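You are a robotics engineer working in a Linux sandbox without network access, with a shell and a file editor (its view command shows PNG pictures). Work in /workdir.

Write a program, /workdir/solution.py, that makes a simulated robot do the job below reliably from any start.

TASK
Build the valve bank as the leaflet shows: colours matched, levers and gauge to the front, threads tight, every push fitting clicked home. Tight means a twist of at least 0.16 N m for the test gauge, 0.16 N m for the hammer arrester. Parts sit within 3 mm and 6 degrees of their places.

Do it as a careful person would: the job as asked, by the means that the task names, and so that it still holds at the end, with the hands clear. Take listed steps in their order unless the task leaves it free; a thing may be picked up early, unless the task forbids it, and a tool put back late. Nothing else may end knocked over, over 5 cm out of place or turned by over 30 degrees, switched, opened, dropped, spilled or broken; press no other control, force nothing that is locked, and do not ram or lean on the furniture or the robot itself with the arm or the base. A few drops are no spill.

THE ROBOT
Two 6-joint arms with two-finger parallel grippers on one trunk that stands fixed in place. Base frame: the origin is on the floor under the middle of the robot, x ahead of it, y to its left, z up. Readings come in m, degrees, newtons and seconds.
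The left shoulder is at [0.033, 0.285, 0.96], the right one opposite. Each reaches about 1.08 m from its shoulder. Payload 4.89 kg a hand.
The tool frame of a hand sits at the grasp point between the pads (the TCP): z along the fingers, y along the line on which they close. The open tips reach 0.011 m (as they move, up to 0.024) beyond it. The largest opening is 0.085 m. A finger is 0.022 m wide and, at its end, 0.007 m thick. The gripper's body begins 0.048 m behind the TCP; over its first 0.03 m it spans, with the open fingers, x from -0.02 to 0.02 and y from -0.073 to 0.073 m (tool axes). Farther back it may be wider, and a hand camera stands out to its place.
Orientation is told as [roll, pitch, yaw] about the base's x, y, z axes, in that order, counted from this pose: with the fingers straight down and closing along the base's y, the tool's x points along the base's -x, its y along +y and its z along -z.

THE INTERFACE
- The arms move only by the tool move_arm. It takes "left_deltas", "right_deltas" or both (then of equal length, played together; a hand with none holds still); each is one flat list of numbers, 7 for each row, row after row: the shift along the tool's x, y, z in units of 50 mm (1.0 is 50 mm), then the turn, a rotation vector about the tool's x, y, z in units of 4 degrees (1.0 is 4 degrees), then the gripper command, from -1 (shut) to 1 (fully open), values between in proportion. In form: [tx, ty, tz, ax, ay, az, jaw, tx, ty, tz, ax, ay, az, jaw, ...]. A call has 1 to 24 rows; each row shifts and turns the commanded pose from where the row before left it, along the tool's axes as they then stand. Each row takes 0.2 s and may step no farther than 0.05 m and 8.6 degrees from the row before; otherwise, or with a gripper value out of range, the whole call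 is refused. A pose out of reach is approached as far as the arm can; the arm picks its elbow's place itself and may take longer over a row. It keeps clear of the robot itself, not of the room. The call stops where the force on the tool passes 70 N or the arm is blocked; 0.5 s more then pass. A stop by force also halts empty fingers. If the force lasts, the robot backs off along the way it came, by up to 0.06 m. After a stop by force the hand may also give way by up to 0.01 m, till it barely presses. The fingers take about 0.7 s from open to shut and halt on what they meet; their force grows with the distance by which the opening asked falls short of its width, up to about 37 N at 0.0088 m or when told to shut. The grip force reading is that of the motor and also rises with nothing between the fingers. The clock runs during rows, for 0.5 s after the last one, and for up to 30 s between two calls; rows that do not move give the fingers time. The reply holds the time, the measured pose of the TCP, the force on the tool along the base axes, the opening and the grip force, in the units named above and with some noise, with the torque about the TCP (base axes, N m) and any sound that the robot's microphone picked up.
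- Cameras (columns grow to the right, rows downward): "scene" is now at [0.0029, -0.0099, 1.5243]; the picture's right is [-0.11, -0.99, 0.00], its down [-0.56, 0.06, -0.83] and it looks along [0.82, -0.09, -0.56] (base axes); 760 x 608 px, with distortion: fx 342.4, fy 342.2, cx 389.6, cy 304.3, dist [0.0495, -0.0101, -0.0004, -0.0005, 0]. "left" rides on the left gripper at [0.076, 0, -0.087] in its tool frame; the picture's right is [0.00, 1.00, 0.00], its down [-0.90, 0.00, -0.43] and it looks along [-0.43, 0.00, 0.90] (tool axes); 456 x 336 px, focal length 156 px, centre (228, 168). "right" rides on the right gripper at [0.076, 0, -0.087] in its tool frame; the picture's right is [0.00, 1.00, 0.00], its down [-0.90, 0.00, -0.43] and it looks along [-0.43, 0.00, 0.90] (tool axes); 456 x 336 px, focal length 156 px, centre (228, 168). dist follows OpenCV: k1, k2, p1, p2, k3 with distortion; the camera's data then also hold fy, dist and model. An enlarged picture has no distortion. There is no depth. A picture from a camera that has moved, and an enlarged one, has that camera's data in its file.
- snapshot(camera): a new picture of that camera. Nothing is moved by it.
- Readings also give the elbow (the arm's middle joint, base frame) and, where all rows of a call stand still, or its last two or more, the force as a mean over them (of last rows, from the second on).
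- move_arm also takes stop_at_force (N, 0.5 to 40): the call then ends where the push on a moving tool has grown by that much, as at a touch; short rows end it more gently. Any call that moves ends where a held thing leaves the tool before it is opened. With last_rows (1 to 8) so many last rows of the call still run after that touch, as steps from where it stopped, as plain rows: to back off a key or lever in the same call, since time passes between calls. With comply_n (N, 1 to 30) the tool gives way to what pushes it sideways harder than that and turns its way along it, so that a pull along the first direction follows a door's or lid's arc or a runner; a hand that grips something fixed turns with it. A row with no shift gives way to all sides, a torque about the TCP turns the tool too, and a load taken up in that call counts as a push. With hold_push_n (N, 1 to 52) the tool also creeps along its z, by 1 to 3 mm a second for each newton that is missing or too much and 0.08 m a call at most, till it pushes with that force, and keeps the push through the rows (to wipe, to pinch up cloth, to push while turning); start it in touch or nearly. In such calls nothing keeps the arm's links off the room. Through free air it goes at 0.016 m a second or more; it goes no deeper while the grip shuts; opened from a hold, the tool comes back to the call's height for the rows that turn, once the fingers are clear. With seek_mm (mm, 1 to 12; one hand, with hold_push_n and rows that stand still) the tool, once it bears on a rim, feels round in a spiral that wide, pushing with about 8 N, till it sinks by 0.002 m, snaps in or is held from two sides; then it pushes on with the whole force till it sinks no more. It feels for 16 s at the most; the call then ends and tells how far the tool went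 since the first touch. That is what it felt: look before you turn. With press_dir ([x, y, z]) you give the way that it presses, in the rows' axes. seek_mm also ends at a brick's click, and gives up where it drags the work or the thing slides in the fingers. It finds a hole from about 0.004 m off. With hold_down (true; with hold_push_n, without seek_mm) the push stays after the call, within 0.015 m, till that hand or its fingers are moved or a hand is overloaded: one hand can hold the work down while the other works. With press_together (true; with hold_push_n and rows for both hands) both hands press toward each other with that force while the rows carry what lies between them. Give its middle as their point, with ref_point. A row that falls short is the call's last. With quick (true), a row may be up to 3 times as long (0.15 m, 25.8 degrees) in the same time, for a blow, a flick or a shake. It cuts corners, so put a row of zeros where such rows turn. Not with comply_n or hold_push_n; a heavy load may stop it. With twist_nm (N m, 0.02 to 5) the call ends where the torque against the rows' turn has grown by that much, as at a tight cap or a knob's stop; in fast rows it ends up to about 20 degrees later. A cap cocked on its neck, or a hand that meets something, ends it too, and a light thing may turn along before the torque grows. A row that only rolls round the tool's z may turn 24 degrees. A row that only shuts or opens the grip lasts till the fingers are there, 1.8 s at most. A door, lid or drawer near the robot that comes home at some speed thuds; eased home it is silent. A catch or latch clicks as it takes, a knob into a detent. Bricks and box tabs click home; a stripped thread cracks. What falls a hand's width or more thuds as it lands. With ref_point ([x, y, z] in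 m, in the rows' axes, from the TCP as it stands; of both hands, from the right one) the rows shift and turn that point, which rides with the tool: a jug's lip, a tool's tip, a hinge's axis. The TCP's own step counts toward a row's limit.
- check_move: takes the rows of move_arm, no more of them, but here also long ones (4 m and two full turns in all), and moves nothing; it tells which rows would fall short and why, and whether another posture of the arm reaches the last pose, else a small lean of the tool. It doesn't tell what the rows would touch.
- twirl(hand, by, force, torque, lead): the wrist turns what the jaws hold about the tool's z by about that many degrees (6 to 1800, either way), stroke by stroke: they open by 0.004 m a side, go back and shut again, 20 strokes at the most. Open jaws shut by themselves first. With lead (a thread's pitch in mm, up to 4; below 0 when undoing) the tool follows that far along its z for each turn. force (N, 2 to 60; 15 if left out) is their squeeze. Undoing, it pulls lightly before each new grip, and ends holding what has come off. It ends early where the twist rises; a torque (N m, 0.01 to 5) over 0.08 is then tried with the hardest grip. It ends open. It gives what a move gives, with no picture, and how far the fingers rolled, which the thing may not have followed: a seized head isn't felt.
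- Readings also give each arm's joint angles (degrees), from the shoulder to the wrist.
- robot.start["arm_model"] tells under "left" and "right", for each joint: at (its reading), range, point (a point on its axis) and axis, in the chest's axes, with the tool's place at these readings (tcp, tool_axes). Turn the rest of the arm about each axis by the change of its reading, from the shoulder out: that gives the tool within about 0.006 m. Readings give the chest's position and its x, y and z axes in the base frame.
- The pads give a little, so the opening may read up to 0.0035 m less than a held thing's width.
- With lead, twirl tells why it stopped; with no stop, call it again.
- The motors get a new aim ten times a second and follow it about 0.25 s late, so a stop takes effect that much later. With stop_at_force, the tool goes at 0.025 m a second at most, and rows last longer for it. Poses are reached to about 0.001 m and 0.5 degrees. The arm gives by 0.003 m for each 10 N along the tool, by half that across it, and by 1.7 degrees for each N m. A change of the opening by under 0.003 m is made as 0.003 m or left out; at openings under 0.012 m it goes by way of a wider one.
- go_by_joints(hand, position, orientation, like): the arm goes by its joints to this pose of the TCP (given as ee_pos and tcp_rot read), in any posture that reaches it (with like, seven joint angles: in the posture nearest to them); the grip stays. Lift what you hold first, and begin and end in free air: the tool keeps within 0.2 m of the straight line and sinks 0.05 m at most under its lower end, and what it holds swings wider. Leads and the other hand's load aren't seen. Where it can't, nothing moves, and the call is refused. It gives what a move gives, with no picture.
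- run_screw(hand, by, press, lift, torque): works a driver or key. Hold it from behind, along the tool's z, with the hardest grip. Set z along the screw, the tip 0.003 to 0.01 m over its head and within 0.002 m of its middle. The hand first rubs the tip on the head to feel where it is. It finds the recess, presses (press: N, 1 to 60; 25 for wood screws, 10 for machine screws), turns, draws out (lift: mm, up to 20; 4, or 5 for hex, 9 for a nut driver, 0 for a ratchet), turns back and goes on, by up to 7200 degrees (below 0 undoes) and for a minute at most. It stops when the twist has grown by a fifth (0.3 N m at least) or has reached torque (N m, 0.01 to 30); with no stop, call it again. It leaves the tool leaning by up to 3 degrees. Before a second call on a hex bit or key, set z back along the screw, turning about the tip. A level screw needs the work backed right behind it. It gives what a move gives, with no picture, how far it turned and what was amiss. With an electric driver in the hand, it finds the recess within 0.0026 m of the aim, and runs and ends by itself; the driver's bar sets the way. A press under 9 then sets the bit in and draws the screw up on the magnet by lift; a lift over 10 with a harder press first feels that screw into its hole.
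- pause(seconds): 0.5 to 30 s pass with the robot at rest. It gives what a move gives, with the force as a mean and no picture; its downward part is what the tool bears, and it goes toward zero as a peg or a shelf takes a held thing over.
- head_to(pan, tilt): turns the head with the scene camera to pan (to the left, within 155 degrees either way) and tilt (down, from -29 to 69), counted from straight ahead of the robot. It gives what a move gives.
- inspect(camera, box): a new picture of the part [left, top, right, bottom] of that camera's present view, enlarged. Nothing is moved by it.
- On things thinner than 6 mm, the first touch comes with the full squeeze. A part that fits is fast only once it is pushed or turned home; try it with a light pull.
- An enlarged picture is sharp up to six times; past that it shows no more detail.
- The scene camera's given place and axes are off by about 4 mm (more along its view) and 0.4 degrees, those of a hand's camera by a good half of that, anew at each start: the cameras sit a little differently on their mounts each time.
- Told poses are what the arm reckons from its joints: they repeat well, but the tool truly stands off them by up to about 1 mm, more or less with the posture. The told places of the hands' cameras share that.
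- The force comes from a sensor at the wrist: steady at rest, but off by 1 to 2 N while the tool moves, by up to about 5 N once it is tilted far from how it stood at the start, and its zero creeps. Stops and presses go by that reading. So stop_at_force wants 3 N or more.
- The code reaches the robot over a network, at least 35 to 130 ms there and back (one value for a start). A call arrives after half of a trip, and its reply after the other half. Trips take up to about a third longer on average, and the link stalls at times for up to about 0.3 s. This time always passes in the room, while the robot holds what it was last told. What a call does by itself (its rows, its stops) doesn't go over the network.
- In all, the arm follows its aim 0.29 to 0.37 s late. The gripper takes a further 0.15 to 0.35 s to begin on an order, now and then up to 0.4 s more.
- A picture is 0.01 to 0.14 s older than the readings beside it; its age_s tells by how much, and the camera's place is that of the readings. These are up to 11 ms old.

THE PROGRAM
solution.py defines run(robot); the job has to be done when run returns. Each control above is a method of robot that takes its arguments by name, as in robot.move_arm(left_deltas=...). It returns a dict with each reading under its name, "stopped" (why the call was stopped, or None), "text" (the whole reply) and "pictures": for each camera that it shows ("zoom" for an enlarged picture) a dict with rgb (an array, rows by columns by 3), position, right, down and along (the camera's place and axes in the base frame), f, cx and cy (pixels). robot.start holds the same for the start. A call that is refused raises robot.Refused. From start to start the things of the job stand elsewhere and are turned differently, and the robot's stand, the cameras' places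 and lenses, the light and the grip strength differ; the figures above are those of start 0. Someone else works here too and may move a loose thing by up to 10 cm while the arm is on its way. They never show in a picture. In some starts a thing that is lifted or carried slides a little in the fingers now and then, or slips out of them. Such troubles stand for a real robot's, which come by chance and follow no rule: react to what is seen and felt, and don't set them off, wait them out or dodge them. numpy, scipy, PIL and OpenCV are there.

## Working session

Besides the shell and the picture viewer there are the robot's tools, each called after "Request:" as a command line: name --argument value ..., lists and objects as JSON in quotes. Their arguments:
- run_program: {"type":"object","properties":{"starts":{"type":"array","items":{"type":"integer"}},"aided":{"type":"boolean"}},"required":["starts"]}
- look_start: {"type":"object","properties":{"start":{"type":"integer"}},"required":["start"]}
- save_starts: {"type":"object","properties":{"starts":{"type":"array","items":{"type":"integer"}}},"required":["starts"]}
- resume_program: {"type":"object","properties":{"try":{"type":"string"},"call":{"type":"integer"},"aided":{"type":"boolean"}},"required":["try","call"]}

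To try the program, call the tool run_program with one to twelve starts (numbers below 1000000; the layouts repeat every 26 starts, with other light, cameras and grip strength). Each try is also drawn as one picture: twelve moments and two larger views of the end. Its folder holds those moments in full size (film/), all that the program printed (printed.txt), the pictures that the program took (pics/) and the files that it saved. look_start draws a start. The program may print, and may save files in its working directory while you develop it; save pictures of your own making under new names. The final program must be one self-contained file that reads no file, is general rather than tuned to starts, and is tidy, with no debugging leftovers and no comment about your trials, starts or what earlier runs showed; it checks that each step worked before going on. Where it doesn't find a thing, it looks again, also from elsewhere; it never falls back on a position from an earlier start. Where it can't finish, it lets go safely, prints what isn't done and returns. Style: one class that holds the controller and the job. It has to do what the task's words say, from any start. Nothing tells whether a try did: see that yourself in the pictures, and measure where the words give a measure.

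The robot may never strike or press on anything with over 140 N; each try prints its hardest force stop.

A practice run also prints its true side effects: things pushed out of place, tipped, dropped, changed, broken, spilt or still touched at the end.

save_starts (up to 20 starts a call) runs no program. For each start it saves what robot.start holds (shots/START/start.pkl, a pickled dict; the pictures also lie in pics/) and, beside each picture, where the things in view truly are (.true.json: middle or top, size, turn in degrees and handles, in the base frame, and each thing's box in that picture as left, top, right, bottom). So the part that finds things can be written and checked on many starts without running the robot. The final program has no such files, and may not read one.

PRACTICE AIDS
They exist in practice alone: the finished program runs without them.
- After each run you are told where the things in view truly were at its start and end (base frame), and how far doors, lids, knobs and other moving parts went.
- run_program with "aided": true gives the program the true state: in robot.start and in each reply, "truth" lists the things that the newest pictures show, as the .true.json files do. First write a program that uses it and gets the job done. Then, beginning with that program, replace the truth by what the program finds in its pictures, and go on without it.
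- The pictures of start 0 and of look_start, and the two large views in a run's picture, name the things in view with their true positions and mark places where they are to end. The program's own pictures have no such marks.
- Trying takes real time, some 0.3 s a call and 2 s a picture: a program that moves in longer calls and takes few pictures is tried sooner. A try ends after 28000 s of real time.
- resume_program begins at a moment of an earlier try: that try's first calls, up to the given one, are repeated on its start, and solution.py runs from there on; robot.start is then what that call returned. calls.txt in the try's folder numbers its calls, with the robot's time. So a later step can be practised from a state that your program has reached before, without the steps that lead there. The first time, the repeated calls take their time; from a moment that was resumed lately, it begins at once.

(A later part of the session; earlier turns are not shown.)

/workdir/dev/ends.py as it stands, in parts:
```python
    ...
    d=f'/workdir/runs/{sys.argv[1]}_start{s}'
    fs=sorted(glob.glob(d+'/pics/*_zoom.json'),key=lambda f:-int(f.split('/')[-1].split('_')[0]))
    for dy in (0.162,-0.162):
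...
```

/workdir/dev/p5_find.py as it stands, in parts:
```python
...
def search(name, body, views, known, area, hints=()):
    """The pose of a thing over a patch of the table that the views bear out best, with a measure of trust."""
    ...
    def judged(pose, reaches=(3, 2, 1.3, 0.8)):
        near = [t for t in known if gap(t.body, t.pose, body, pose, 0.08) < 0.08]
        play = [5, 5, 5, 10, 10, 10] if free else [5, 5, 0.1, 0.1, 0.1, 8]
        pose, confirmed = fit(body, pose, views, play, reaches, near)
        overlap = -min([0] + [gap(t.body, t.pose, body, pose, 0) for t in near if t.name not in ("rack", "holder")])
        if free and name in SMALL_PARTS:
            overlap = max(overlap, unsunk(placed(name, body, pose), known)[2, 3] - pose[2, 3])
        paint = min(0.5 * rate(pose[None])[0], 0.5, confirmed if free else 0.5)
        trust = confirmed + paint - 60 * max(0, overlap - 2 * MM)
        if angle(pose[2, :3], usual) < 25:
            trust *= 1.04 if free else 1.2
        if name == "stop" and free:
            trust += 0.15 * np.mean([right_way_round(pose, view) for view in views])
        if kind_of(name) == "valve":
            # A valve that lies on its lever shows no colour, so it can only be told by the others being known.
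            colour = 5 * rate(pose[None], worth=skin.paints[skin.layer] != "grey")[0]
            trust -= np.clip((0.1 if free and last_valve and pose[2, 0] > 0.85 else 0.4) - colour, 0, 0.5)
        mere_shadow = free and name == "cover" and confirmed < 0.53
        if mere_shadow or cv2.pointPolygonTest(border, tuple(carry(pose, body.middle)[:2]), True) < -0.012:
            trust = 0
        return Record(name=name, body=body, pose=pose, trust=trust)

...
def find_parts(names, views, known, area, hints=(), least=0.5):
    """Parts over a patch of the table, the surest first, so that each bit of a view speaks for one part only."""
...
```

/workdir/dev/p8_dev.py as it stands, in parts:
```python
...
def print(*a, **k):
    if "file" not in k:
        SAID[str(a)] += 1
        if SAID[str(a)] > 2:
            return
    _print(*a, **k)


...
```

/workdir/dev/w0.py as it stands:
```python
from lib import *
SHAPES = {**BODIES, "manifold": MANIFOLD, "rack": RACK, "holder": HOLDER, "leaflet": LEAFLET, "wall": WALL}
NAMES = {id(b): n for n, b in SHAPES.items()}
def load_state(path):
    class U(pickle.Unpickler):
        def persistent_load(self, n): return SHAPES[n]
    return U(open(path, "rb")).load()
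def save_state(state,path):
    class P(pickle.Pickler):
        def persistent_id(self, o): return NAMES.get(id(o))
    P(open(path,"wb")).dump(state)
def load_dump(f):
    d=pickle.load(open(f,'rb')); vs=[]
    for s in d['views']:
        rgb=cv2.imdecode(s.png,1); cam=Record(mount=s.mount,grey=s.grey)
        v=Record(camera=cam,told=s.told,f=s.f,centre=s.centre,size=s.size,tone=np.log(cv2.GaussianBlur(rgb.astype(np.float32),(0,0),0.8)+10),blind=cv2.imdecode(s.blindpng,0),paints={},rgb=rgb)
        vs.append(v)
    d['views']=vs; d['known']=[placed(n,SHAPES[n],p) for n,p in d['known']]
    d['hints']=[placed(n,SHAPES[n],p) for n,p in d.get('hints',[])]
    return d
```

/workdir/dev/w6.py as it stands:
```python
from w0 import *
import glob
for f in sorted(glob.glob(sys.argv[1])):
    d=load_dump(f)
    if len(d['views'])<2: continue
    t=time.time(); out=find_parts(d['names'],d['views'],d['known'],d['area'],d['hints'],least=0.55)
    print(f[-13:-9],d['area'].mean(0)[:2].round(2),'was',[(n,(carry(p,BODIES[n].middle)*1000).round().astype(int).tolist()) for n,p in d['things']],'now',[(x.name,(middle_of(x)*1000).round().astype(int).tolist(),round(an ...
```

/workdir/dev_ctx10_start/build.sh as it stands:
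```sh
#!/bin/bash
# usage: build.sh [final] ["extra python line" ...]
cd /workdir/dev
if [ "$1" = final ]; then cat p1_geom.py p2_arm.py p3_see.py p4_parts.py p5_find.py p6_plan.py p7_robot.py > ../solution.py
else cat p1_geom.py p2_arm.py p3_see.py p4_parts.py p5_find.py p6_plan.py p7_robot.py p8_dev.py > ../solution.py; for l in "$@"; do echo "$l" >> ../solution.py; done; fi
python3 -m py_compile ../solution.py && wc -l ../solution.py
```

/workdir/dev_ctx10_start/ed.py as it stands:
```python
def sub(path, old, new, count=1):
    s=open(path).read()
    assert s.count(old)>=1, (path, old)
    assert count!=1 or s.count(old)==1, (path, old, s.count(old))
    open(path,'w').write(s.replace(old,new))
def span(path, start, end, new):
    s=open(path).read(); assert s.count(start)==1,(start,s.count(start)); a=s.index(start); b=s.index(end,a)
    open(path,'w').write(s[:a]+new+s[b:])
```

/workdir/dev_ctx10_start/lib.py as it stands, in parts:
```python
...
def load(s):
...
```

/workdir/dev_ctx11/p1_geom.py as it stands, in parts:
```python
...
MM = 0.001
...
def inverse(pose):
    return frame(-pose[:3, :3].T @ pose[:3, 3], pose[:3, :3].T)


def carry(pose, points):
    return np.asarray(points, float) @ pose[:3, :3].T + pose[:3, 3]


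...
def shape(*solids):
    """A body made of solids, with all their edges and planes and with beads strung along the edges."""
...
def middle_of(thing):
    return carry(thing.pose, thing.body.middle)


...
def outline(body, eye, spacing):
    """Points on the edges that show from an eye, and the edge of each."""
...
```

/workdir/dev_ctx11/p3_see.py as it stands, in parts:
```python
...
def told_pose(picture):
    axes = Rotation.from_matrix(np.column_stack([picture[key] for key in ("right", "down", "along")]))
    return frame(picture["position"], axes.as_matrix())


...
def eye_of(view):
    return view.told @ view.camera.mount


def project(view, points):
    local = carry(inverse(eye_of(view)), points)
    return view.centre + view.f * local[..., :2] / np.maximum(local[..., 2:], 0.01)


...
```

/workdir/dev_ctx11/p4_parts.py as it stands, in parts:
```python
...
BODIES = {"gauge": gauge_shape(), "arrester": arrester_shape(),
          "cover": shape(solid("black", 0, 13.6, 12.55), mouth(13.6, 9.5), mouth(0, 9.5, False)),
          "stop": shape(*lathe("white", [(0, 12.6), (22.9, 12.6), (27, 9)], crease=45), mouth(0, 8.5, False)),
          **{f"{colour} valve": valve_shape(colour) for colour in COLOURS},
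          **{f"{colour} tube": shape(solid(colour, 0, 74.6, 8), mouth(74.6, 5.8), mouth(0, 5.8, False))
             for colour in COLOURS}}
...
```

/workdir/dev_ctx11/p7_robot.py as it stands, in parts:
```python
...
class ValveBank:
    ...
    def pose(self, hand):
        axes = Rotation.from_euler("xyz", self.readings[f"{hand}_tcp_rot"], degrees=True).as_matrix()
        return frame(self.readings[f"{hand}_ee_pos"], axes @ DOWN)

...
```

```bash
cd /workdir/dev && cat > w24.py <<'E'
from w0 import *
rows=[]
for f in ('0609','0691'):
    d=load_dump(f'/workdir/runs/035_start162/dbg/{f}_find.pkl')
    b=search('green valve',BODIES['green valve'],d['views'],d['known'],d['area'],[t.pose for t in d['hints'] if t.name=='green valve'])
    print(d['names'],b.trust,middle_of(b),b.pose[2,:3],[t.name for t in d['known'] if 'valve' in t.name])
    p=np.array([0.978,0.247,0.763]); tiles=[]
    for v in d['views']:
        u=project(v,p[None])[0]; z=carry(inverse(eye_of(v)),p)[2]; k=150/(v.f/z*0.055)
        M=np.float32([[k,0,150-k*u[0]],[0,k,130-k*u[1]]])
        t=cv2.warpAffine(v.rgb[...,::-1].copy(),M,(300,260),flags=cv2.INTER_CUBIC)
        for w in project(v,carry(b.pose,outline(b.body,carry(inverse(b.pose),eye_of(v)[:3,3]),2*MM)[0])): cv2.circle(t,tuple((M@[*w,1]).round().astype(int)),0,(0,0,255),-1)
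        tiles.append(t)
    rows+=tiles
cv2.imwrite('/workdir/pics/m.png',np.hstack(rows))
E
./py w24.py
```

```text
['red valve', 'green valve', 'red tube', 'yellow tube'] 0.6491715560132489 [0.9766 0.2467 0.759 ] [ 0.4505 -0.8927  0.0108] ['blue valve', 'yellow valve']
['red valve', 'green valve'] 0.7498179597572959 [0.9716 0.2486 0.7605] [ 0.2712 -0.9439  0.1882] ['blue valve', 'yellow valve']
```

View /workdir/pics/m.png

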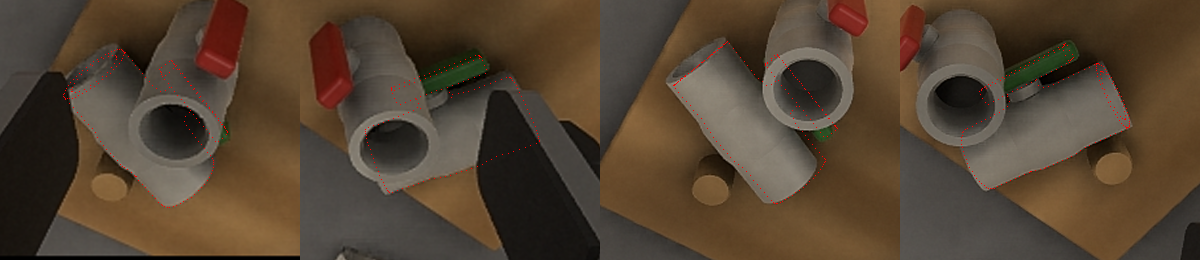

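```bash
cd /workdir/dev && python3 - <<'E'
from ed import *
sub('p5_find.py','(0.1 if free and last_valve','(0.18 if free and last_valve')
E
./build.sh final && ./py w6.py '/workdir/runs/050_start193/dbg/0043_find.pkl' && cat > w25.py <<'E'
from w0 import *
for f in ('0609','0850','1026'):
    d=load_dump(f'/workdir/runs/035_start162/dbg/{f}_find.pkl')
    print([(x.name,round(float(x.pose[2,0]),2),round(float(x.trust),2)) for x in find_parts(d['names'],d['views'],d['known'],d['area'],d['hints'],least=0.75)])
E
./py w25.py; cd ..; diff dev/solution_049.py solution.py; awk 'length>120' solution.py | wc -l; python3 -m pyflakes solution.py 2>&1 | head; cp solution.py dev/solution_055.py; md5sum solution.py
```

```text
2070 ../solution.py
0043 [0.88 0.16] was [] now [('green valve', [865, 191, 762], 102, 0.85)] 5
[('yellow tube', 0.01, 1.31), ('red tube', 0.01, 0.89), ('red valve', -0.02, 0.84), ('green valve', 0.88, 0.93)]
[('red tube', -0.05, 0.89), ('red valve', -0.04, 0.87), ('green valve', 0.86, 0.93)]
[('red tube', -0.15, 0.98), ('red valve', -0.05, 0.87), ('green valve', 0.86, 0.94)]
713c713
<         lying = [turn(Y, 90) @ turn(Z, roll) for roll in (111, -111)]
---
>         lying = [turn(Y, 90) @ turn(Z, roll) for roll in (111, -111, 180)]
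802,804c802,804
< def edge_guesses(name, views, known, area):
<     """For each way in which a part can rest, its pose over a patch of the table that best suits the stray edges."""
<     body, maps = BODIES[name], [stray_edges(view, known) for view in views]
---
> def edge_guesses(body, rests, views, known, area):
>     """For some ways in which a part can rest, its poses over a patch of the table that best suit the stray edges."""
>     maps = [stray_edges(view, known) for view in views]
809c809
<     for rest, headings in resting_poses(name):
---
>     for rest, headings in rests:
917a918
>     last_valve = kind_of(name) == "valve" and sum(kind_of(t.name) == "valve" for t in known) == 3
933,934c934,938
<             trust -= np.clip(0.4 - 5 * rate(pose[None], worth=skin.paints[skin.layer] != "grey")[0], 0, 0.5)
<         if cv2.pointPolygonTest(border, tuple(carry(pose, body.middle)[:2]), True) < -0.012:
---
>             # A valve that lies on its lever shows no colour, so it can only be told by the others being known.
>             colour = 5 * rate(pose[None], worth=skin.paints[skin.layer] != "grey")[0]
>             trust -= np.clip((0.18 if free and last_valve and pose[2, 0] > 0.85 else 0.4) - colour, 0, 0.5)
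>         mere_shadow = free and name == "cover" and confirmed < 0.53
>         if mere_shadow or cv2.pointPolygonTest(border, tuple(carry(pose, body.middle)[:2]), True) < -0.012:
940,942c944,947
<     if free and name in SMALL_PARTS and all(result.trust < 0.9 for result in results):
<         # In a sheen or a shadow only its edges give a small part away.
<         results += [judged(pose) for pose in edge_guesses(name, views, known, area)]
---
>     if free and (name in SMALL_PARTS or last_valve) and all(result.trust < 0.9 for result in results):
>         # In a sheen or a shadow only its edges give a colourless part away.
>         rests = resting_poses(name)[-1 if last_valve else 0:]
>         results += [judged(pose) for pose in edge_guesses(body, rests, views, known, area)]
0
python3.13: No module named pyflakes
0cab6cf11927a9d2a3e642417f9f2094  solution.py
```

Request:
run_program --starts '[204,205,206,207,208,209,210,211,212,213,214,215]'

```text
start 204: the program ran to its end; ended at 1390 s after 755 calls; force stops 0; side effects: none; picture: runs/055_start204/film.png
truly, at the start (base frame, m): collet cover middle [0.698, -0.257, 0.747], turned 121.0 degrees; collet cover middle [0.9, -0.046, 0.747], turned -114.0 degrees; collet cover middle [0.704, 0.117, 0.747], turned -44.0 degrees; collet cover middle [0.825, -0.244, 0.747], turned -38.0 degrees; red handled valve middle [0.877, 0.417, 0.766], turned 164.0 degrees; red line tube middle [0.809, 0.487, 0.791], turned -70.0 degrees; end stop middle [0.731, -0.165, 0.753], turned 92.0 degrees; blue handled valve middle [0.743, 0.372, 0.766], turned 5.0 degrees; blue line tube middle [0.941, 0.535, 0.791], turned -70.0 degrees; end stop middle [0.788, -0.442, 0.753], turned 176.0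 degrees; green handled valve middle [0.97, 0.439, 0.782], turned -70.0 degrees; green line tube middle [0.744, 0.463, 0.791], turned -70.0 degrees; end stop middle [0.698, -0.046, 0.753], turned 127.0 degrees; yellow handled valve middle [0.839, 0.391, 0.782], turned -70.0 degrees; yellow line tube middle [0.875, 0.511, 0.791], turned -70.0 degrees; end stop middle [0.715, -0.401, 0.753], turned 96.0 degrees
truly, at the end (base frame, m): collet cover middle [0.819, 0.12, 0.857], turned 112.0 degrees; collet cover middle [0.82, 0.061, 0.857], turned -146.0 degrees; collet cover middle [0.821, 0.18, 0.857], turned -54.0 degrees; collet cover middle [0.821, 0.0, 0.857], turned -4.0 degrees; red handled valve middle [0.815, 0.18, 0.822], turned -90.0 degrees; red line tube middle [0.82, 0.18, 0.87], turned -106.0 degrees; end stop middle [0.82, 0.0, 0.903], turned 112.0 degrees; blue handled valve middle [0.815, 0.12, 0.822], turned -90.0 degrees; blue line tube middle [0.82, 0.12, 0.87], turned -94.0 degrees; end stop middle [0.82, 0.18, 0.903], turned -140.0 degrees; green handled valve middle [0.815, 0.06, 0.822], turned -91.0 degrees; green line tube middle [0.82, 0.06, 0.87], turned -95.0 degrees; end stop middle [0.82, 0.12, 0.903], turned 136.0 degrees; yellow handled valve middle [0.815, 0.0, 0.822], turned -90.0 degrees; yellow line tube middle [0.82, 0.0, 0.87], turned -106.0 degrees; end stop middle [0.82, 0.06, 0.903], turned 144.0 degrees
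Trying again, as the red valve slipped out of the fingers.
Trying again, as the blue valve slipped out of the fingers.
The valve bank is built.

start 205: the program ran to its end; ended at 1296 s after 709 calls; force stops 0; side effects: none; picture: runs/055_start205/film.png
truly, at the start (base frame, m): collet cover middle [0.895, -0.158, 0.747], turned -180.0 degrees; collet cover middle [0.849, -0.539, 0.747], turned 51.0 degrees; collet cover middle [0.748, -0.497, 0.747], turned -145.0 degrees; collet cover middle [0.896, -0.013, 0.747], turned -143.0 degrees; red handled valve middle [0.848, 0.279, 0.767], turned -102.0 degrees; red line tube middle [0.813, 0.364, 0.791], turned -103.0 degrees; end stop middle [0.698, -0.151, 0.753], turned -129.0 degrees; blue handled valve middle [0.748, 0.304, 0.766], turned 21.0 degrees; blue line tube middle [0.949, 0.332, 0.791], turned -103.0 degrees; end stop middle [0.832, -0.588, 0.753], turned -102.0 degrees; green handled valve middle [0.921, 0.236, 0.782], turned -103.0 degrees; green line tube middle [0.745, 0.381, 0.791], turned -103.0 degrees; end stop middle [0.684, -0.263, 0.753], turned 83.0 degrees; yellow handled valve middle [0.785, 0.268, 0.782], turned -103.0 degrees; yellow line tube middle [0.881, 0.348, 0.791], turned -103.0 degrees; end stop middle [0.754, -0.55, 0.753], turned 33.0 degrees
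truly, at the end (base frame, m): collet cover middle [0.82, -0.15, 0.857], turned -61.0 degrees; collet cover middle [0.821, 0.03, 0.857], turned 65.0 degrees; collet cover middle [0.821, -0.03, 0.857], turned -81.0 degrees; collet cover middle [0.82, -0.09, 0.857], turned -78.0 degrees; red handled valve middle [0.815, 0.03, 0.822], turned -90.0 degrees; red line tube middle [0.82, 0.03, 0.87], turned -121.0 degrees; end stop middle [0.82, -0.03, 0.903], turned -131.0 degrees; blue handled valve middle [0.815, -0.03, 0.822], turned -90.0 degrees; blue line tube middle [0.82, -0.03, 0.87], turned -122.0 degrees; end stop middle [0.82, -0.09, 0.903], turned -64.0 degrees; green handled valve middle [0.815, -0.09, 0.822], turned -90.0 degrees; green line tube middle [0.82, -0.09, 0.87], turned -135.0 degrees; end stop middle [0.82, 0.03, 0.903], turned 96.0 degrees; yellow handled valve middle [0.815, -0.15, 0.822], turned -90.0 degrees; yellow line tube middle [0.82, -0.15, 0.87], turned -132.0 degrees; end stop middle [0.82, -0.15, 0.903], turned 79.0 degrees
Trying again, as the stop landed on the rim of its seat.
The valve bank is built.

start 206: the program ran to its end; ended at 1162 s after 653 calls; force stops 0; side effects: none; picture: runs/055_start206/film.png
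truly, at the start (base frame, m): collet cover middle [0.673, -0.372, 0.747], turned 179.0 degrees; collet cover middle [0.782, -0.377, 0.747], turned -96.0 degrees; collet cover middle [0.955, -0.019, 0.747], turned 100.0 degrees; collet cover middle [0.888, -0.069, 0.747], turned 3.0 degrees; red handled valve middle [0.848, 0.299, 0.782], turned -101.0 degrees; red line tube middle [0.803, 0.409, 0.791], turned -101.0 degrees; end stop middle [0.766, -0.472, 0.753], turned 134.0 degrees; blue handled valve middle [0.657, 0.321, 0.759], turned -154.0 degrees; blue line tube middle [0.941, 0.383, 0.791], turned -101.0 degrees; end stop middle [0.719, -0.126, 0.753], turned -75.0 degrees; green handled valve middle [0.917, 0.286, 0.782], turned -101.0 degrees; green line tube middle [0.734, 0.422, 0.791], turned -101.0 degrees; end stop middle [0.703, -0.299, 0.753], turned 145.0 degrees; yellow handled valve middle [0.78, 0.312, 0.782], turned -101.0 degrees; yellow line tube middle [0.872, 0.396, 0.791], turned -101.0 degrees; end stop middle [1.021, -0.224, 0.753], turned 76.0 degrees
truly, at the end (base frame, m): collet cover middle [0.821, 0.08, 0.857], turned -141.0 degrees; collet cover middle [0.82, -0.1, 0.857], turned -63.0 degrees; collet cover middle [0.82, 0.021, 0.857], turned 151.0 degrees; collet cover middle [0.821, -0.04, 0.857], turned -114.0 degrees; red handled valve middle [0.815, 0.08, 0.822], turned -90.0 degrees; red line tube middle [0.82, 0.08, 0.87], turned -127.0 degrees; end stop middle [0.82, 0.08, 0.903], turned 174.0 degrees; blue handled valve middle [0.815, 0.02, 0.822], turned -90.0 degrees; blue line tube middle [0.82, 0.02, 0.87], turned -128.0 degrees; end stop middle [0.82, -0.1, 0.903], turned -74.0 degrees; green handled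 valve middle [0.815, -0.04, 0.822], turned -90.0 degrees; green line tube middle [0.82, -0.04, 0.87], turned -137.0 degrees; end stop middle [0.82, -0.04, 0.903], turned 156.0 degrees; yellow handled valve middle [0.815, -0.1, 0.822], turned -90.0 degrees; yellow line tube middle [0.82, -0.1, 0.87], turned -143.0 degrees; end stop middle [0.82, 0.02, 0.903], turned 82.0 degrees
The valve bank is built.

start 207: the program ran to its end; ended at 1856 s after 883 calls; force stops 0; side effects: none; picture: runs/055_start207/film.png
truly, at the start (base frame, m): collet cover middle [0.936, -0.231, 0.747], turned 165.0 degrees; collet cover middle [0.707, -0.101, 0.747], turned 10.0 degrees; collet cover middle [0.735, -0.189, 0.747], turned 50.0 degrees; collet cover middle [0.741, 0.005, 0.747], turned -84.0 degrees; red handled valve middle [0.908, 0.333, 0.782], turned -71.0 degrees; red line tube middle [0.814, 0.406, 0.791], turned -71.0 degrees; end stop middle [0.852, -0.404, 0.753], turned -41.0 degrees; blue handled valve middle [0.766, 0.32, 0.766], turned 93.0 degrees; blue line tube middle [0.946, 0.452, 0.791], turned -71.0 degrees; end stop middle [0.744, -0.485, 0.753], turned -2.0 degrees; green handled valve middle [0.974, 0.356, 0.782], turned -71.0 degrees; green line tube middle [0.748, 0.383, 0.791], turned -71.0 degrees; end stop middle [0.939, -0.137, 0.753], turned 106.0 degrees; yellow handled valve middle [0.842, 0.31, 0.782], turned -71.0 degrees; yellow line tube middle [0.88, 0.429, 0.791], turned -71.0 degrees; end stop middle [0.717, -0.432, 0.753], turned -162.0 degrees
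truly, at the end (base frame, m): collet cover middle [0.871, -0.1, 0.857], turned -168.0 degrees; collet cover middle [0.871, -0.04, 0.857], turned 36.0 degrees; collet cover middle [0.871, 0.02, 0.857], turned 35.0 degrees; collet cover middle [0.871, 0.08, 0.857], turned -95.0 degrees; red handled valve middle [0.865, 0.08, 0.822], turned -90.0 degrees; red line tube middle [0.87, 0.08, 0.87], turned -99.0 degrees; end stop middle [0.871, 0.02, 0.903], turned -24.0 degrees; blue handled valve middle [0.865, 0.02, 0.822], turned -90.0 degrees; blue line tube middle [0.87, 0.02, 0.87], turned -98.0 degrees; end stop middle [0.87, -0.04, 0.903], turned 28.0 degrees; green handled valve middle [0.865, -0.04, 0.822], turned -90.0 degrees; green line tube middle [0.87, -0.04, 0.869], turned -115.0 degrees; end stop middle [0.87, -0.1, 0.903], turned 47.0 degrees; yellow handled valve middle [0.865, -0.1, 0.822], turned -90.0 degrees; yellow line tube middle [0.87, -0.1, 0.87], turned -113.0 degrees; end stop middle [0.87, 0.08, 0.903], turned -112.0 degrees
Trying again, as the yellow valve slipped out of the fingers.
Trying again, as the blue valve slipped out of the fingers.
Trying again, as the yellow valve slipped out of the fingers.
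Trying again, as the yellow valve was not found.
Trying again, as the stop slipped out of the fingers.
Trying again, as the stop slipped out of the fingers.
The valve bank is built.

start 208: the program ran to its end; ended at 1263 s after 690 calls; force stops 0; side effects: none; picture: runs/055_start208/film.png
truly, at the start (base frame, m): collet cover middle [0.951, -0.226, 0.747], turned 158.0 degrees; collet cover middle [0.825, -0.53, 0.747], turned -129.0 degrees; collet cover middle [0.72, -0.158, 0.747], turned -2.0 degrees; collet cover middle [0.962, -0.3, 0.747], turned 127.0 degrees; red handled valve middle [0.799, 0.338, 0.766], turned 131.0 degrees; red line tube middle [0.758, 0.422, 0.791], turned -92.0 degrees; end stop middle [0.755, -0.288, 0.753], turned -24.0 degrees; blue handled valve middle [0.68, 0.324, 0.782], turned -92.0 degrees; blue line tube middle [0.898, 0.418, 0.791], turned -92.0 degrees; end stop middle [0.657, -0.342, 0.753], turned -104.0 degrees; green handled valve middle [0.89, 0.318, 0.782], turned -92.0 degrees; green line tube middle [0.688, 0.424, 0.791], turned -92.0 degrees; end stop middle [0.703, -0.077, 0.753], turned 7.0 degrees; yellow handled valve middle [0.75, 0.322, 0.782], turned -92.0 degrees; yellow line tube middle [0.828, 0.42, 0.791], turned -92.0 degrees; end stop middle [0.751, -0.219, 0.753], turned -35.0 degrees
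truly, at the end (base frame, m): collet cover middle [0.821, -0.1, 0.857], turned -177.0 degrees; collet cover middle [0.82, -0.04, 0.857], turned -63.0 degrees; collet cover middle [0.821, 0.08, 0.857], turned -5.0 degrees; collet cover middle [0.821, 0.02, 0.857], turned 170.0 degrees; red handled valve middle [0.815, 0.08, 0.822], turned -90.0 degrees; red line tube middle [0.82, 0.08, 0.87], turned -116.0 degrees; end stop middle [0.82, 0.02, 0.903], turned -14.0 degrees; blue handled valve middle [0.815, 0.02, 0.822], turned -90.0 degrees; blue line tube middle [0.82, 0.02, 0.87], turned -120.0 degrees; end stop middle [0.82, 0.08, 0.903], turned -66.0 degrees; green handled valve middle [0.815, -0.04, 0.822], turned -90.0 degrees; green line tube middle [0.82, -0.04, 0.87], turned -124.0 degrees; end stop middle [0.82, -0.04, 0.903], turned 5.0 degrees; yellow handled valve middle [0.815, -0.1, 0.822], turned -90.0 degrees; yellow line tube middle [0.82, -0.1, 0.87], turned -137.0 degrees; end stop middle [0.82, -0.1, 0.903], turned -46.0 degrees
Trying again, as the gauge is no longer where it was.
Trying again, as the blue valve slipped out of the fingers.
The valve bank is built.

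start 209: the program ran to its end; ended at 1240 s after 675 calls; force stops 0; side effects: none; picture: runs/055_start209/film.png
truly, at the start (base frame, m): collet cover middle [0.701, -0.078, 0.747], turned -138.0 degrees; collet cover middle [0.682, -0.417, 0.747], turned -148.0 degrees; collet cover middle [0.682, -0.364, 0.747], turned 66.0 degrees; collet cover middle [0.783, -0.519, 0.747], turned 31.0 degrees; red handled valve middle [0.838, 0.302, 0.782], turned -87.0 degrees; red line tube middle [0.768, 0.398, 0.791], turned -87.0 degrees; end stop middle [0.789, -0.296, 0.753], turned 30.0 degrees; blue handled valve middle [0.633, 0.308, 0.752], turned 79.0 degrees; blue line tube middle [0.907, 0.406, 0.791], turned -87.0 degrees; end stop middle [0.734, -0.287, 0.753], turned -139.0 degrees; green handled valve middle [0.901, 0.335, 0.766], turned 100.0 degrees; green line tube middle [0.698, 0.393, 0.791], turned -87.0 degrees; end stop middle [0.775, -0.38, 0.753], turned -7.0 degrees; yellow handled valve middle [0.768, 0.297, 0.782], turned -87.0 degrees; yellow line tube middle [0.837, 0.402, 0.791], turned -87.0 degrees; end stop middle [0.721, -0.171, 0.753], turned -117.0 degrees
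truly, at the end (base frame, m): collet cover middle [0.821, 0.079, 0.857], turned -147.0 degrees; collet cover middle [0.821, -0.1, 0.857], turned -109.0 degrees; collet cover middle [0.821, 0.02, 0.857], turned 152.0 degrees; collet cover middle [0.821, -0.04, 0.858], turned 83.0 degrees; red handled valve middle [0.815, 0.08, 0.822], turned -90.0 degrees; red line tube middle [0.82, 0.08, 0.87], turned -114.0 degrees; end stop middle [0.82, -0.1, 0.903], turned 53.0 degrees; blue handled valve middle [0.815, 0.02, 0.822], turned -90.0 degrees; blue line tube middle [0.821, 0.02, 0.87], turned -103.0 degrees; end stop middle [0.82, -0.04, 0.903], turned -129.0 degrees; green handled valve middle [0.815, -0.04, 0.823], turned -89.0 degrees; green line tube middle [0.82, -0.04, 0.87], turned -117.0 degrees; end stop middle [0.821, 0.08, 0.903], turned 25.0 degrees; yellow handled valve middle [0.815, -0.1, 0.822], turned -90.0 degrees; yellow line tube middle [0.82, -0.1, 0.87], turned -120.0 degrees; end stop middle [0.821, 0.02, 0.903], turned -94.0 degrees
The valve bank is built.

start 210: the program ran to its end; ended at 1307 s after 713 calls; force stops 0; side effects: none; picture: runs/055_start210/film.png
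truly, at the start (base frame, m): collet cover middle [0.705, -0.173, 0.747], turned -89.0 degrees; collet cover middle [0.772, -0.394, 0.747], turned -29.0 degrees; collet cover middle [0.75, -0.261, 0.747], turned -43.0 degrees; collet cover middle [0.748, -0.189, 0.747], turned -172.0 degrees; red handled valve middle [0.888, 0.421, 0.782], turned -82.0 degrees; red line tube middle [0.809, 0.511, 0.791], turned -82.0 degrees; end stop middle [0.924, -0.135, 0.753], turned -125.0 degrees; blue handled valve middle [0.749, 0.401, 0.782], turned -82.0 degrees; blue line tube middle [0.948, 0.531, 0.791], turned -82.0 degrees; end stop middle [0.964, -0.187, 0.753], turned 28.0 degrees; green handled valve middle [0.957, 0.432, 0.782], turned -82.0 degrees; green line tube middle [0.74, 0.501, 0.791], turned -82.0 degrees; end stop middle [0.942, 0.041, 0.753], turned -100.0 degrees; yellow handled valve middle [0.818, 0.411, 0.782], turned -82.0 degrees; yellow line tube middle [0.878, 0.521, 0.791], turned -82.0 degrees; end stop middle [0.708, -0.452, 0.753], turned -36.0 degrees
truly, at the end (base frame, m): collet cover middle [0.821, 0.0, 0.857], turned -55.0 degrees; collet cover middle [0.82, 0.059, 0.857], turned 32.0 degrees; collet cover middle [0.82, 0.12, 0.857], turned 7.0 degrees; collet cover middle [0.82, 0.18, 0.857], turned -170.0 degrees; red handled valve middle [0.815, 0.18, 0.822], turned -90.0 degrees; red line tube middle [0.82, 0.18, 0.87], turned -117.0 degrees; end stop middle [0.82, 0.12, 0.903], turned -108.0 degrees; blue handled valve middle [0.815, 0.12, 0.822], turned -90.0 degrees; blue line tube middle [0.82, 0.12, 0.87], turned -105.0 degrees; end stop middle [0.82, 0.0, 0.903], turned -91.0 degrees; green handled valve middle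 [0.815, 0.06, 0.822], turned -90.0 degrees; green line tube middle [0.82, 0.06, 0.87], turned -120.0 degrees; end stop middle [0.82, 0.06, 0.903], turned -65.0 degrees; yellow handled valve middle [0.815, 0.0, 0.822], turned -90.0 degrees; yellow line tube middle [0.82, 0.0, 0.87], turned -117.0 degrees; end stop middle [0.82, 0.18, 0.903], turned 14.0 degrees
Trying again, as the cover slipped out of the fingers.
Trying again, as the stop slipped out of the fingers.
The valve bank is built.

start 211: the program ran to its end; ended at 1270 s after 710 calls; force stops 0; side effects: none; picture: runs/055_start211/film.png
truly, at the start (base frame, m): collet cover middle [0.88, -0.602, 0.747], turned -18.0 degrees; collet cover middle [0.923, -0.146, 0.747], turned 125.0 degrees; collet cover middle [0.66, -0.531, 0.747], turned -174.0 degrees; collet cover middle [0.65, -0.271, 0.747], turned -120.0 degrees; red handled valve middle [0.936, 0.177, 0.782], turned -91.0 degrees; red line tube middle [0.873, 0.279, 0.791], turned -91.0 degrees; end stop middle [1.003, -0.407, 0.753], turned 158.0 degrees; blue handled valve middle [0.743, 0.159, 0.759], turned -148.0 degrees; blue line tube middle [1.013, 0.276, 0.791], turned -91.0 degrees; end stop middle [0.704, -0.599, 0.753], turned 20.0 degrees; green handled valve middle [0.986, 0.155, 0.766], turned -159.0 degrees; green line tube middle [0.803, 0.28, 0.791], turned -91.0 degrees; end stop middle [0.941, -0.589, 0.753], turned -110.0 degrees; yellow handled valve middle [0.866, 0.179, 0.782], turned -91.0 degrees; yellow line tube middle [0.943, 0.277, 0.791], turned -91.0 degrees; end stop middle [0.863, -0.382, 0.753], turned 91.0 degrees
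truly, at the end (base frame, m): collet cover middle [0.82, -0.2, 0.857], turned 39.0 degrees; collet cover middle [0.82, -0.02, 0.857], turned 120.0 degrees; collet cover middle [0.821, -0.14, 0.857], turned -112.0 degrees; collet cover middle [0.82, -0.08, 0.857], turned -97.0 degrees; red handled valve middle [0.815, -0.02, 0.822], turned -90.0 degrees; red line tube middle [0.82, -0.02, 0.87], turned -100.0 degrees; end stop middle [0.82, -0.08, 0.903], turned 179.0 degrees; blue handled valve middle [0.815, -0.08, 0.822], turned -89.0 degrees; blue line tube middle [0.82, -0.08, 0.87], turned -114.0 degrees; end stop middle [0.82, -0.02, 0.903], turned 69.0 degrees; green handled valve middle [0.815, -0.14, 0.822], turned -90.0 degrees; green line tube middle [0.82, -0.14, 0.87], turned -127.0 degrees; end stop middle [0.82, -0.2, 0.903], turned -93.0 degrees; yellow handled valve middle [0.815, -0.2, 0.822], turned -90.0 degrees; yellow line tube middle [0.82, -0.2, 0.87], turned -125.0 degrees; end stop middle [0.82, -0.14, 0.903], turned 119.0 degrees
Trying again, as the cover is no longer where it was.
The valve bank is built.

start 212: the program ran to its end; ended at 1204 s after 669 calls; force stops 0; side effects: none; picture: runs/055_start212/film.png
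truly, at the start (base frame, m): collet cover middle [0.716, -0.275, 0.747], turned -46.0 degrees; collet cover middle [0.764, -0.625, 0.747], turned 51.0 degrees; collet cover middle [0.651, -0.485, 0.747], turned -167.0 degrees; collet cover middle [0.667, -0.067, 0.747], turned 28.0 degrees; red handled valve middle [0.937, 0.202, 0.782], turned -87.0 degrees; red line tube middle [0.867, 0.299, 0.791], turned -87.0 degrees; end stop middle [0.957, -0.163, 0.753], turned 163.0 degrees; blue handled valve middle [0.768, 0.203, 0.766], turned 148.0 degrees; blue line tube middle [1.007, 0.306, 0.791], turned -87.0 degrees; end stop middle [0.931, -0.5, 0.753], turned -138.0 degrees; green handled valve middle [1.007, 0.206, 0.782], turned -87.0 degrees; green line tube middle [0.798, 0.296, 0.791], turned -87.0 degrees; end stop middle [0.752, -0.37, 0.753], turned 164.0 degrees; yellow handled valve middle [0.867, 0.199, 0.782], turned -87.0 degrees; yellow line tube middle [0.937, 0.302, 0.791], turned -87.0 degrees; end stop middle [0.756, -0.5, 0.753], turned -47.0 degrees
truly, at the end (base frame, m): collet cover middle [0.821, -0.14, 0.857], turned -19.0 degrees; collet cover middle [0.82, -0.201, 0.857], turned 120.0 degrees; collet cover middle [0.82, -0.081, 0.857], turned -108.0 degrees; collet cover middle [0.82, -0.02, 0.857], turned 30.0 degrees; red handled valve middle [0.815, -0.02, 0.822], turned -90.0 degrees; red line tube middle [0.82, -0.02, 0.87], turned -107.0 degrees; end stop middle [0.82, -0.2, 0.903], turned 144.0 degrees; blue handled valve middle [0.815, -0.08, 0.822], turned -90.0 degrees; blue line tube middle [0.82, -0.08, 0.87], turned -113.0 degrees; end stop middle [0.82, -0.14, 0.903], turned -103.0 degrees; green handled valve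 middle [0.815, -0.14, 0.822], turned -90.0 degrees; green line tube middle [0.82, -0.14, 0.87], turned -123.0 degrees; end stop middle [0.82, -0.02, 0.903], turned -172.0 degrees; yellow handled valve middle [0.815, -0.2, 0.822], turned -90.0 degrees; yellow line tube middle [0.82, -0.2, 0.87], turned -124.0 degrees; end stop middle [0.82, -0.08, 0.903], turned -9.0 degrees
Trying again, as the stop is no longer where it was.
The valve bank is built.

start 213: the program ran to its end; ended at 807 s after 312 calls; force stops 0; side effects: none; picture: runs/055_start213/film.png
truly, at the start (base frame, m): collet cover middle [0.718, -0.315, 0.747], turned 50.0 degrees; collet cover middle [0.727, 0.088, 0.747], turned -103.0 degrees; collet cover middle [0.91, -0.306, 0.747], turned 83.0 degrees; collet cover middle [0.666, -0.134, 0.747], turned -40.0 degrees; red handled valve middle [0.846, 0.359, 0.782], turned -102.0 degrees; red line tube middle [0.803, 0.47, 0.791], turned -102.0 degrees; end stop middle [0.896, -0.094, 0.753], turned -163.0 degrees; blue handled valve middle [0.664, 0.404, 0.755], turned 175.0 degrees; blue line tube middle [0.941, 0.441, 0.791], turned -102.0 degrees; end stop middle [0.747, -0.384, 0.753], turned 160.0 degrees; green handled valve middle [0.915, 0.345, 0.782], turned -102.0 degrees; green line tube middle [0.735, 0.484, 0.791], turned -102.0 degrees; end stop middle [0.68, -0.208, 0.753], turned -67.0 degrees; yellow handled valve middle [0.778, 0.373, 0.782], turned -102.0 degrees; yellow line tube middle [0.872, 0.456, 0.791], turned -102.0 degrees; end stop middle [0.73, -0.26, 0.753], turned 108.0 degrees
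truly, at the end (base frame, m): collet cover middle [0.718, -0.315, 0.747], turned 50.0 degrees; collet cover middle [0.727, 0.088, 0.747], turned -103.0 degrees; collet cover middle [0.91, -0.306, 0.747], turned 83.0 degrees; collet cover middle [0.666, -0.134, 0.747], turned -40.0 degrees; red handled valve middle [0.846, 0.359, 0.782], turned -102.0 degrees; red line tube middle [0.803, 0.47, 0.791], turned -102.0 degrees; end stop middle [0.896, -0.094, 0.753], turned -163.0 degrees; blue handled valve middle [0.664, 0.404, 0.755], turned 175.0 degrees; blue line tube middle [0.941, 0.441, 0.791], turned -102.0 degrees; end stop middle [0.747, -0.384, 0.753], turned 160.0 degrees; green handled valve middle [0.915, 0.345, 0.782], turned -102.0 degrees; green line tube middle [0.735, 0.484, 0.791], turned -102.0 degrees; end stop middle [0.68, -0.208, 0.753], turned -67.0 degrees; yellow handled valve middle [0.778, 0.373, 0.782], turned -102.0 degrees; yellow line tube middle [0.872, 0.456, 0.791], turned -102.0 degrees; end stop middle [0.73, -0.26, 0.753], turned 108.0 degrees
Trying again, as the gauge was not found.
Trying again, as the gauge was not found.
Giving up, as the gauge was not found.
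Not done: gauge, arrester, red valve, blue valve, green valve, yellow valve, red tube, blue tube, green tube, yellow tube, cover, cover, cover, cover, stop, stop, stop, stop.

start 214: the program ran to its end; ended at 1264 s after 722 calls; force stops 0; side effects: none; picture: runs/055_start214/film.png
truly, at the start (base frame, m): collet cover middle [0.916, -0.237, 0.747], turned 48.0 degrees; collet cover middle [0.96, -0.389, 0.747], turned -102.0 degrees; collet cover middle [0.942, -0.014, 0.747], turned -48.0 degrees; red handled valve middle [0.932, 0.256, 0.782], turned -99.0 degrees; red line tube middle [0.884, 0.365, 0.791], turned -99.0 degrees; end stop middle [0.716, -0.093, 0.753], turned 127.0 degrees; blue handled valve middle [0.648, 0.213, 0.752], turned 8.0 degrees; blue line tube middle [1.023, 0.343, 0.791], turned -99.0 degrees; end stop middle [0.768, -0.442, 0.753], turned -51.0 degrees; green handled valve middle [0.971, 0.248, 0.766], turned 146.0 degrees; green line tube middle [0.815, 0.376, 0.791], turned -99.0 degrees; end stop middle [0.73, -0.579, 0.753], turned -48.0 degrees; yellow handled valve middle [0.843, 0.241, 0.766], turned -158.0 degrees; yellow line tube middle [0.953, 0.354, 0.791], turned -99.0 degrees; end stop middle [0.705, -0.196, 0.753], turned -155.0 degrees; test gauge middle [0.829, -0.315, 0.765], turned 160.0 degrees
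truly, at the end (base frame, m): collet cover middle [0.82, -0.03, 0.857], turned 65.0 degrees; collet cover middle [0.82, -0.091, 0.857], turned 68.0 degrees; collet cover middle [0.82, 0.029, 0.857], turned -58.0 degrees; collet cover middle [0.82, -0.15, 0.857], turned -73.0 degrees; red handled valve middle [0.815, 0.03, 0.822], turned -90.0 degrees; red line tube middle [0.82, 0.03, 0.87], turned -121.0 degrees; end stop middle [0.82, -0.15, 0.903], turned 129.0 degrees; blue handled valve middle [0.815, -0.03, 0.822], turned -90.0 degrees; blue line tube middle [0.82, -0.03, 0.87], turned -119.0 degrees; end stop middle [0.82, -0.03, 0.903], turned -21.0 degrees; green handled valve middle [0.815, -0.09, 0.822], turned -90.0 degrees; green line tube middle [0.82, -0.09, 0.87], turned -132.0 degrees; end stop middle [0.82, 0.03, 0.903], turned -8.0 degrees; yellow handled valve middle [0.815, -0.15, 0.822], turned -90.0 degrees; yellow line tube middle [0.82, -0.15, 0.87], turned -138.0 degrees; end stop middle [0.82, -0.09, 0.903], turned -151.0 degrees
The valve bank is built.

start 215: the program ran to its end; ended at 1216 s after 669 calls; force stops 0; side effects: none; picture: runs/055_start215/film.png
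truly, at the start (base frame, m): collet cover middle [0.807, -0.522, 0.747], turned -172.0 degrees; collet cover middle [0.972, -0.281, 0.747], turned -106.0 degrees; collet cover middle [0.677, -0.247, 0.747], turned 15.0 degrees; collet cover middle [0.93, -0.092, 0.747], turned -21.0 degrees; red handled valve middle [0.845, 0.206, 0.782], turned -98.0 degrees; red line tube middle [0.794, 0.314, 0.791], turned -98.0 degrees; end stop middle [0.914, -0.302, 0.753], turned -24.0 degrees; blue handled valve middle [0.706, 0.225, 0.782], turned -98.0 degrees; blue line tube middle [0.933, 0.295, 0.791], turned -98.0 degrees; end stop middle [0.673, -0.189, 0.753], turned -93.0 degrees; green handled valve middle [0.914, 0.197, 0.782], turned -98.0 degrees; green line tube middle [0.725, 0.324, 0.791], turned -98.0 degrees; end stop middle [0.679, -0.142, 0.753], turned 132.0 degrees; yellow handled valve middle [0.754, 0.192, 0.766], turned -156.0 degrees; yellow line tube middle [0.864, 0.305, 0.791], turned -98.0 degrees; end stop middle [1.0, -0.365, 0.753], turned -147.0 degrees
truly, at the end (base frame, m): collet cover middle [0.82, -0.09, 0.857], turned -94.0 degrees; collet cover middle [0.82, 0.03, 0.857], turned -62.0 degrees; collet cover middle [0.82, -0.029, 0.857], turned 48.0 degrees; collet cover middle [0.82, -0.15, 0.857], turned -46.0 degrees; red handled valve middle [0.815, 0.03, 0.822], turned -90.0 degrees; red line tube middle [0.82, 0.03, 0.87], turned -115.0 degrees; end stop middle [0.82, -0.09, 0.903], turned -1.0 degrees; blue handled valve middle [0.815, -0.03, 0.822], turned -90.0 degrees; blue line tube middle [0.82, -0.03, 0.87], turned -111.0 degrees; end stop middle [0.821, -0.15, 0.903], turned -93.0 degrees; green handled valve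 middle [0.815, -0.09, 0.822], turned -90.0 degrees; green line tube middle [0.82, -0.09, 0.87], turned -132.0 degrees; end stop middle [0.82, -0.03, 0.903], turned 99.0 degrees; yellow handled valve middle [0.815, -0.15, 0.822], turned -90.0 degrees; yellow line tube middle [0.82, -0.15, 0.87], turned -134.0 degrees; end stop middle [0.82, 0.03, 0.903], turned -131.0 degrees
The valve bank is built.
```

```bash
cd /workdir && md5sum solution.py dev/solution_055.py && ls runs/055_start213/pics | grep png | head -30 | tr '\n' ' '; ls runs/055_start213/film | tr '\n' ' '
```

```text
0cab6cf11927a9d2a3e642417f9f2094  solution.py
0cab6cf11927a9d2a3e642417f9f2094  dev/solution_055.py
000_left.png 000_right.png 000_scene.png 005_scene.png 006_zoom.png 007_zoom.png 008_zoom.png 009_zoom.png 012_zoom.png 013_zoom.png 015_zoom.png 016_zoom.png 019_zoom.png 020_zoom.png 026_zoom.png 028_zoom.png 032_scene.png 033_zoom.png 034_zoom.png 035_zoom.png 036_zoom.png 039_zoom.png 041_zoom.png 044_zoom.png 046_zoom.png 049_zoom.png 051_zoom.png 054_zoom.png 056_zoom.png 059_zoom.png 00_0s.png 01_22s.png 02_78s.png 03_119s.png 04_155s.png 05_199s.png 06_270s.png 07_325s.png 08_418s.png 09_529s.png 10_661s.png 11_807s.png 
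```

View /workdir/runs/055_start213/film.png

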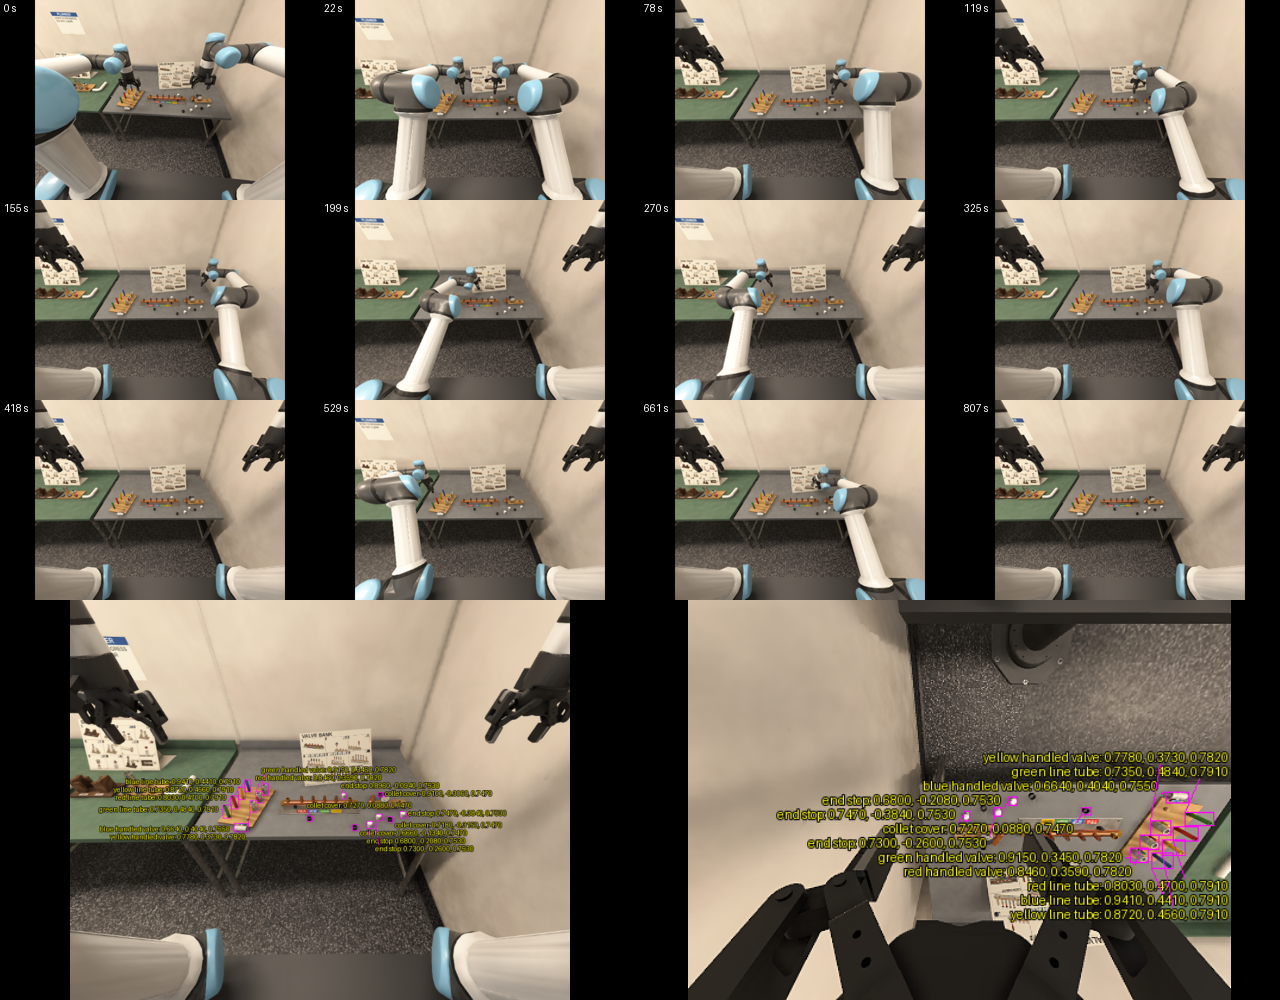

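```bash
cd /workdir/runs/055_start213 && cat > /tmp/v.py <<'E'
import glob,json,cv2,numpy as np
p=np.array([0.83,-0.32,0.77]); tiles=[]
for f in sorted(glob.glob('pics/*_zoom.json'),key=lambda f:int(f[5:].split('_')[0])):
    c=json.load(open(f)); q=p-np.array(c['position']); z=q@c['along']
    u=c['cx']+c['f']*(q@c['right'])/z; v=c['cy']+c['f']*(q@c['down'])/z
    im=cv2.imread(f[:-4]+'png')
    if z<0 or not(40<u<im.shape[1]-40 and 40<v<im.shape[0]-40): continue
    k=200/(c['f']/z*0.12); t=cv2.warpAffine(im,np.float32([[k,0,200-k*u],[0,k,150-k*v]]),(400,300),flags=cv2.INTER_CUBIC)
    cv2.putText(t,f[5:8],(4,16),0,0.6,(0,0,255),1,cv2.LINE_AA); tiles.append(t)
    if len(tiles)==6: break
while len(tiles)%3: tiles.append(np.zeros_like(tiles[0]))
cv2.imwrite('/workdir/pics/m.png',np.vstack([np.hstack(tiles[i:i+3]) for i in range(0,len(tiles),3)]))
E
python3 /tmp/v.py
```

```text
(no output)
```

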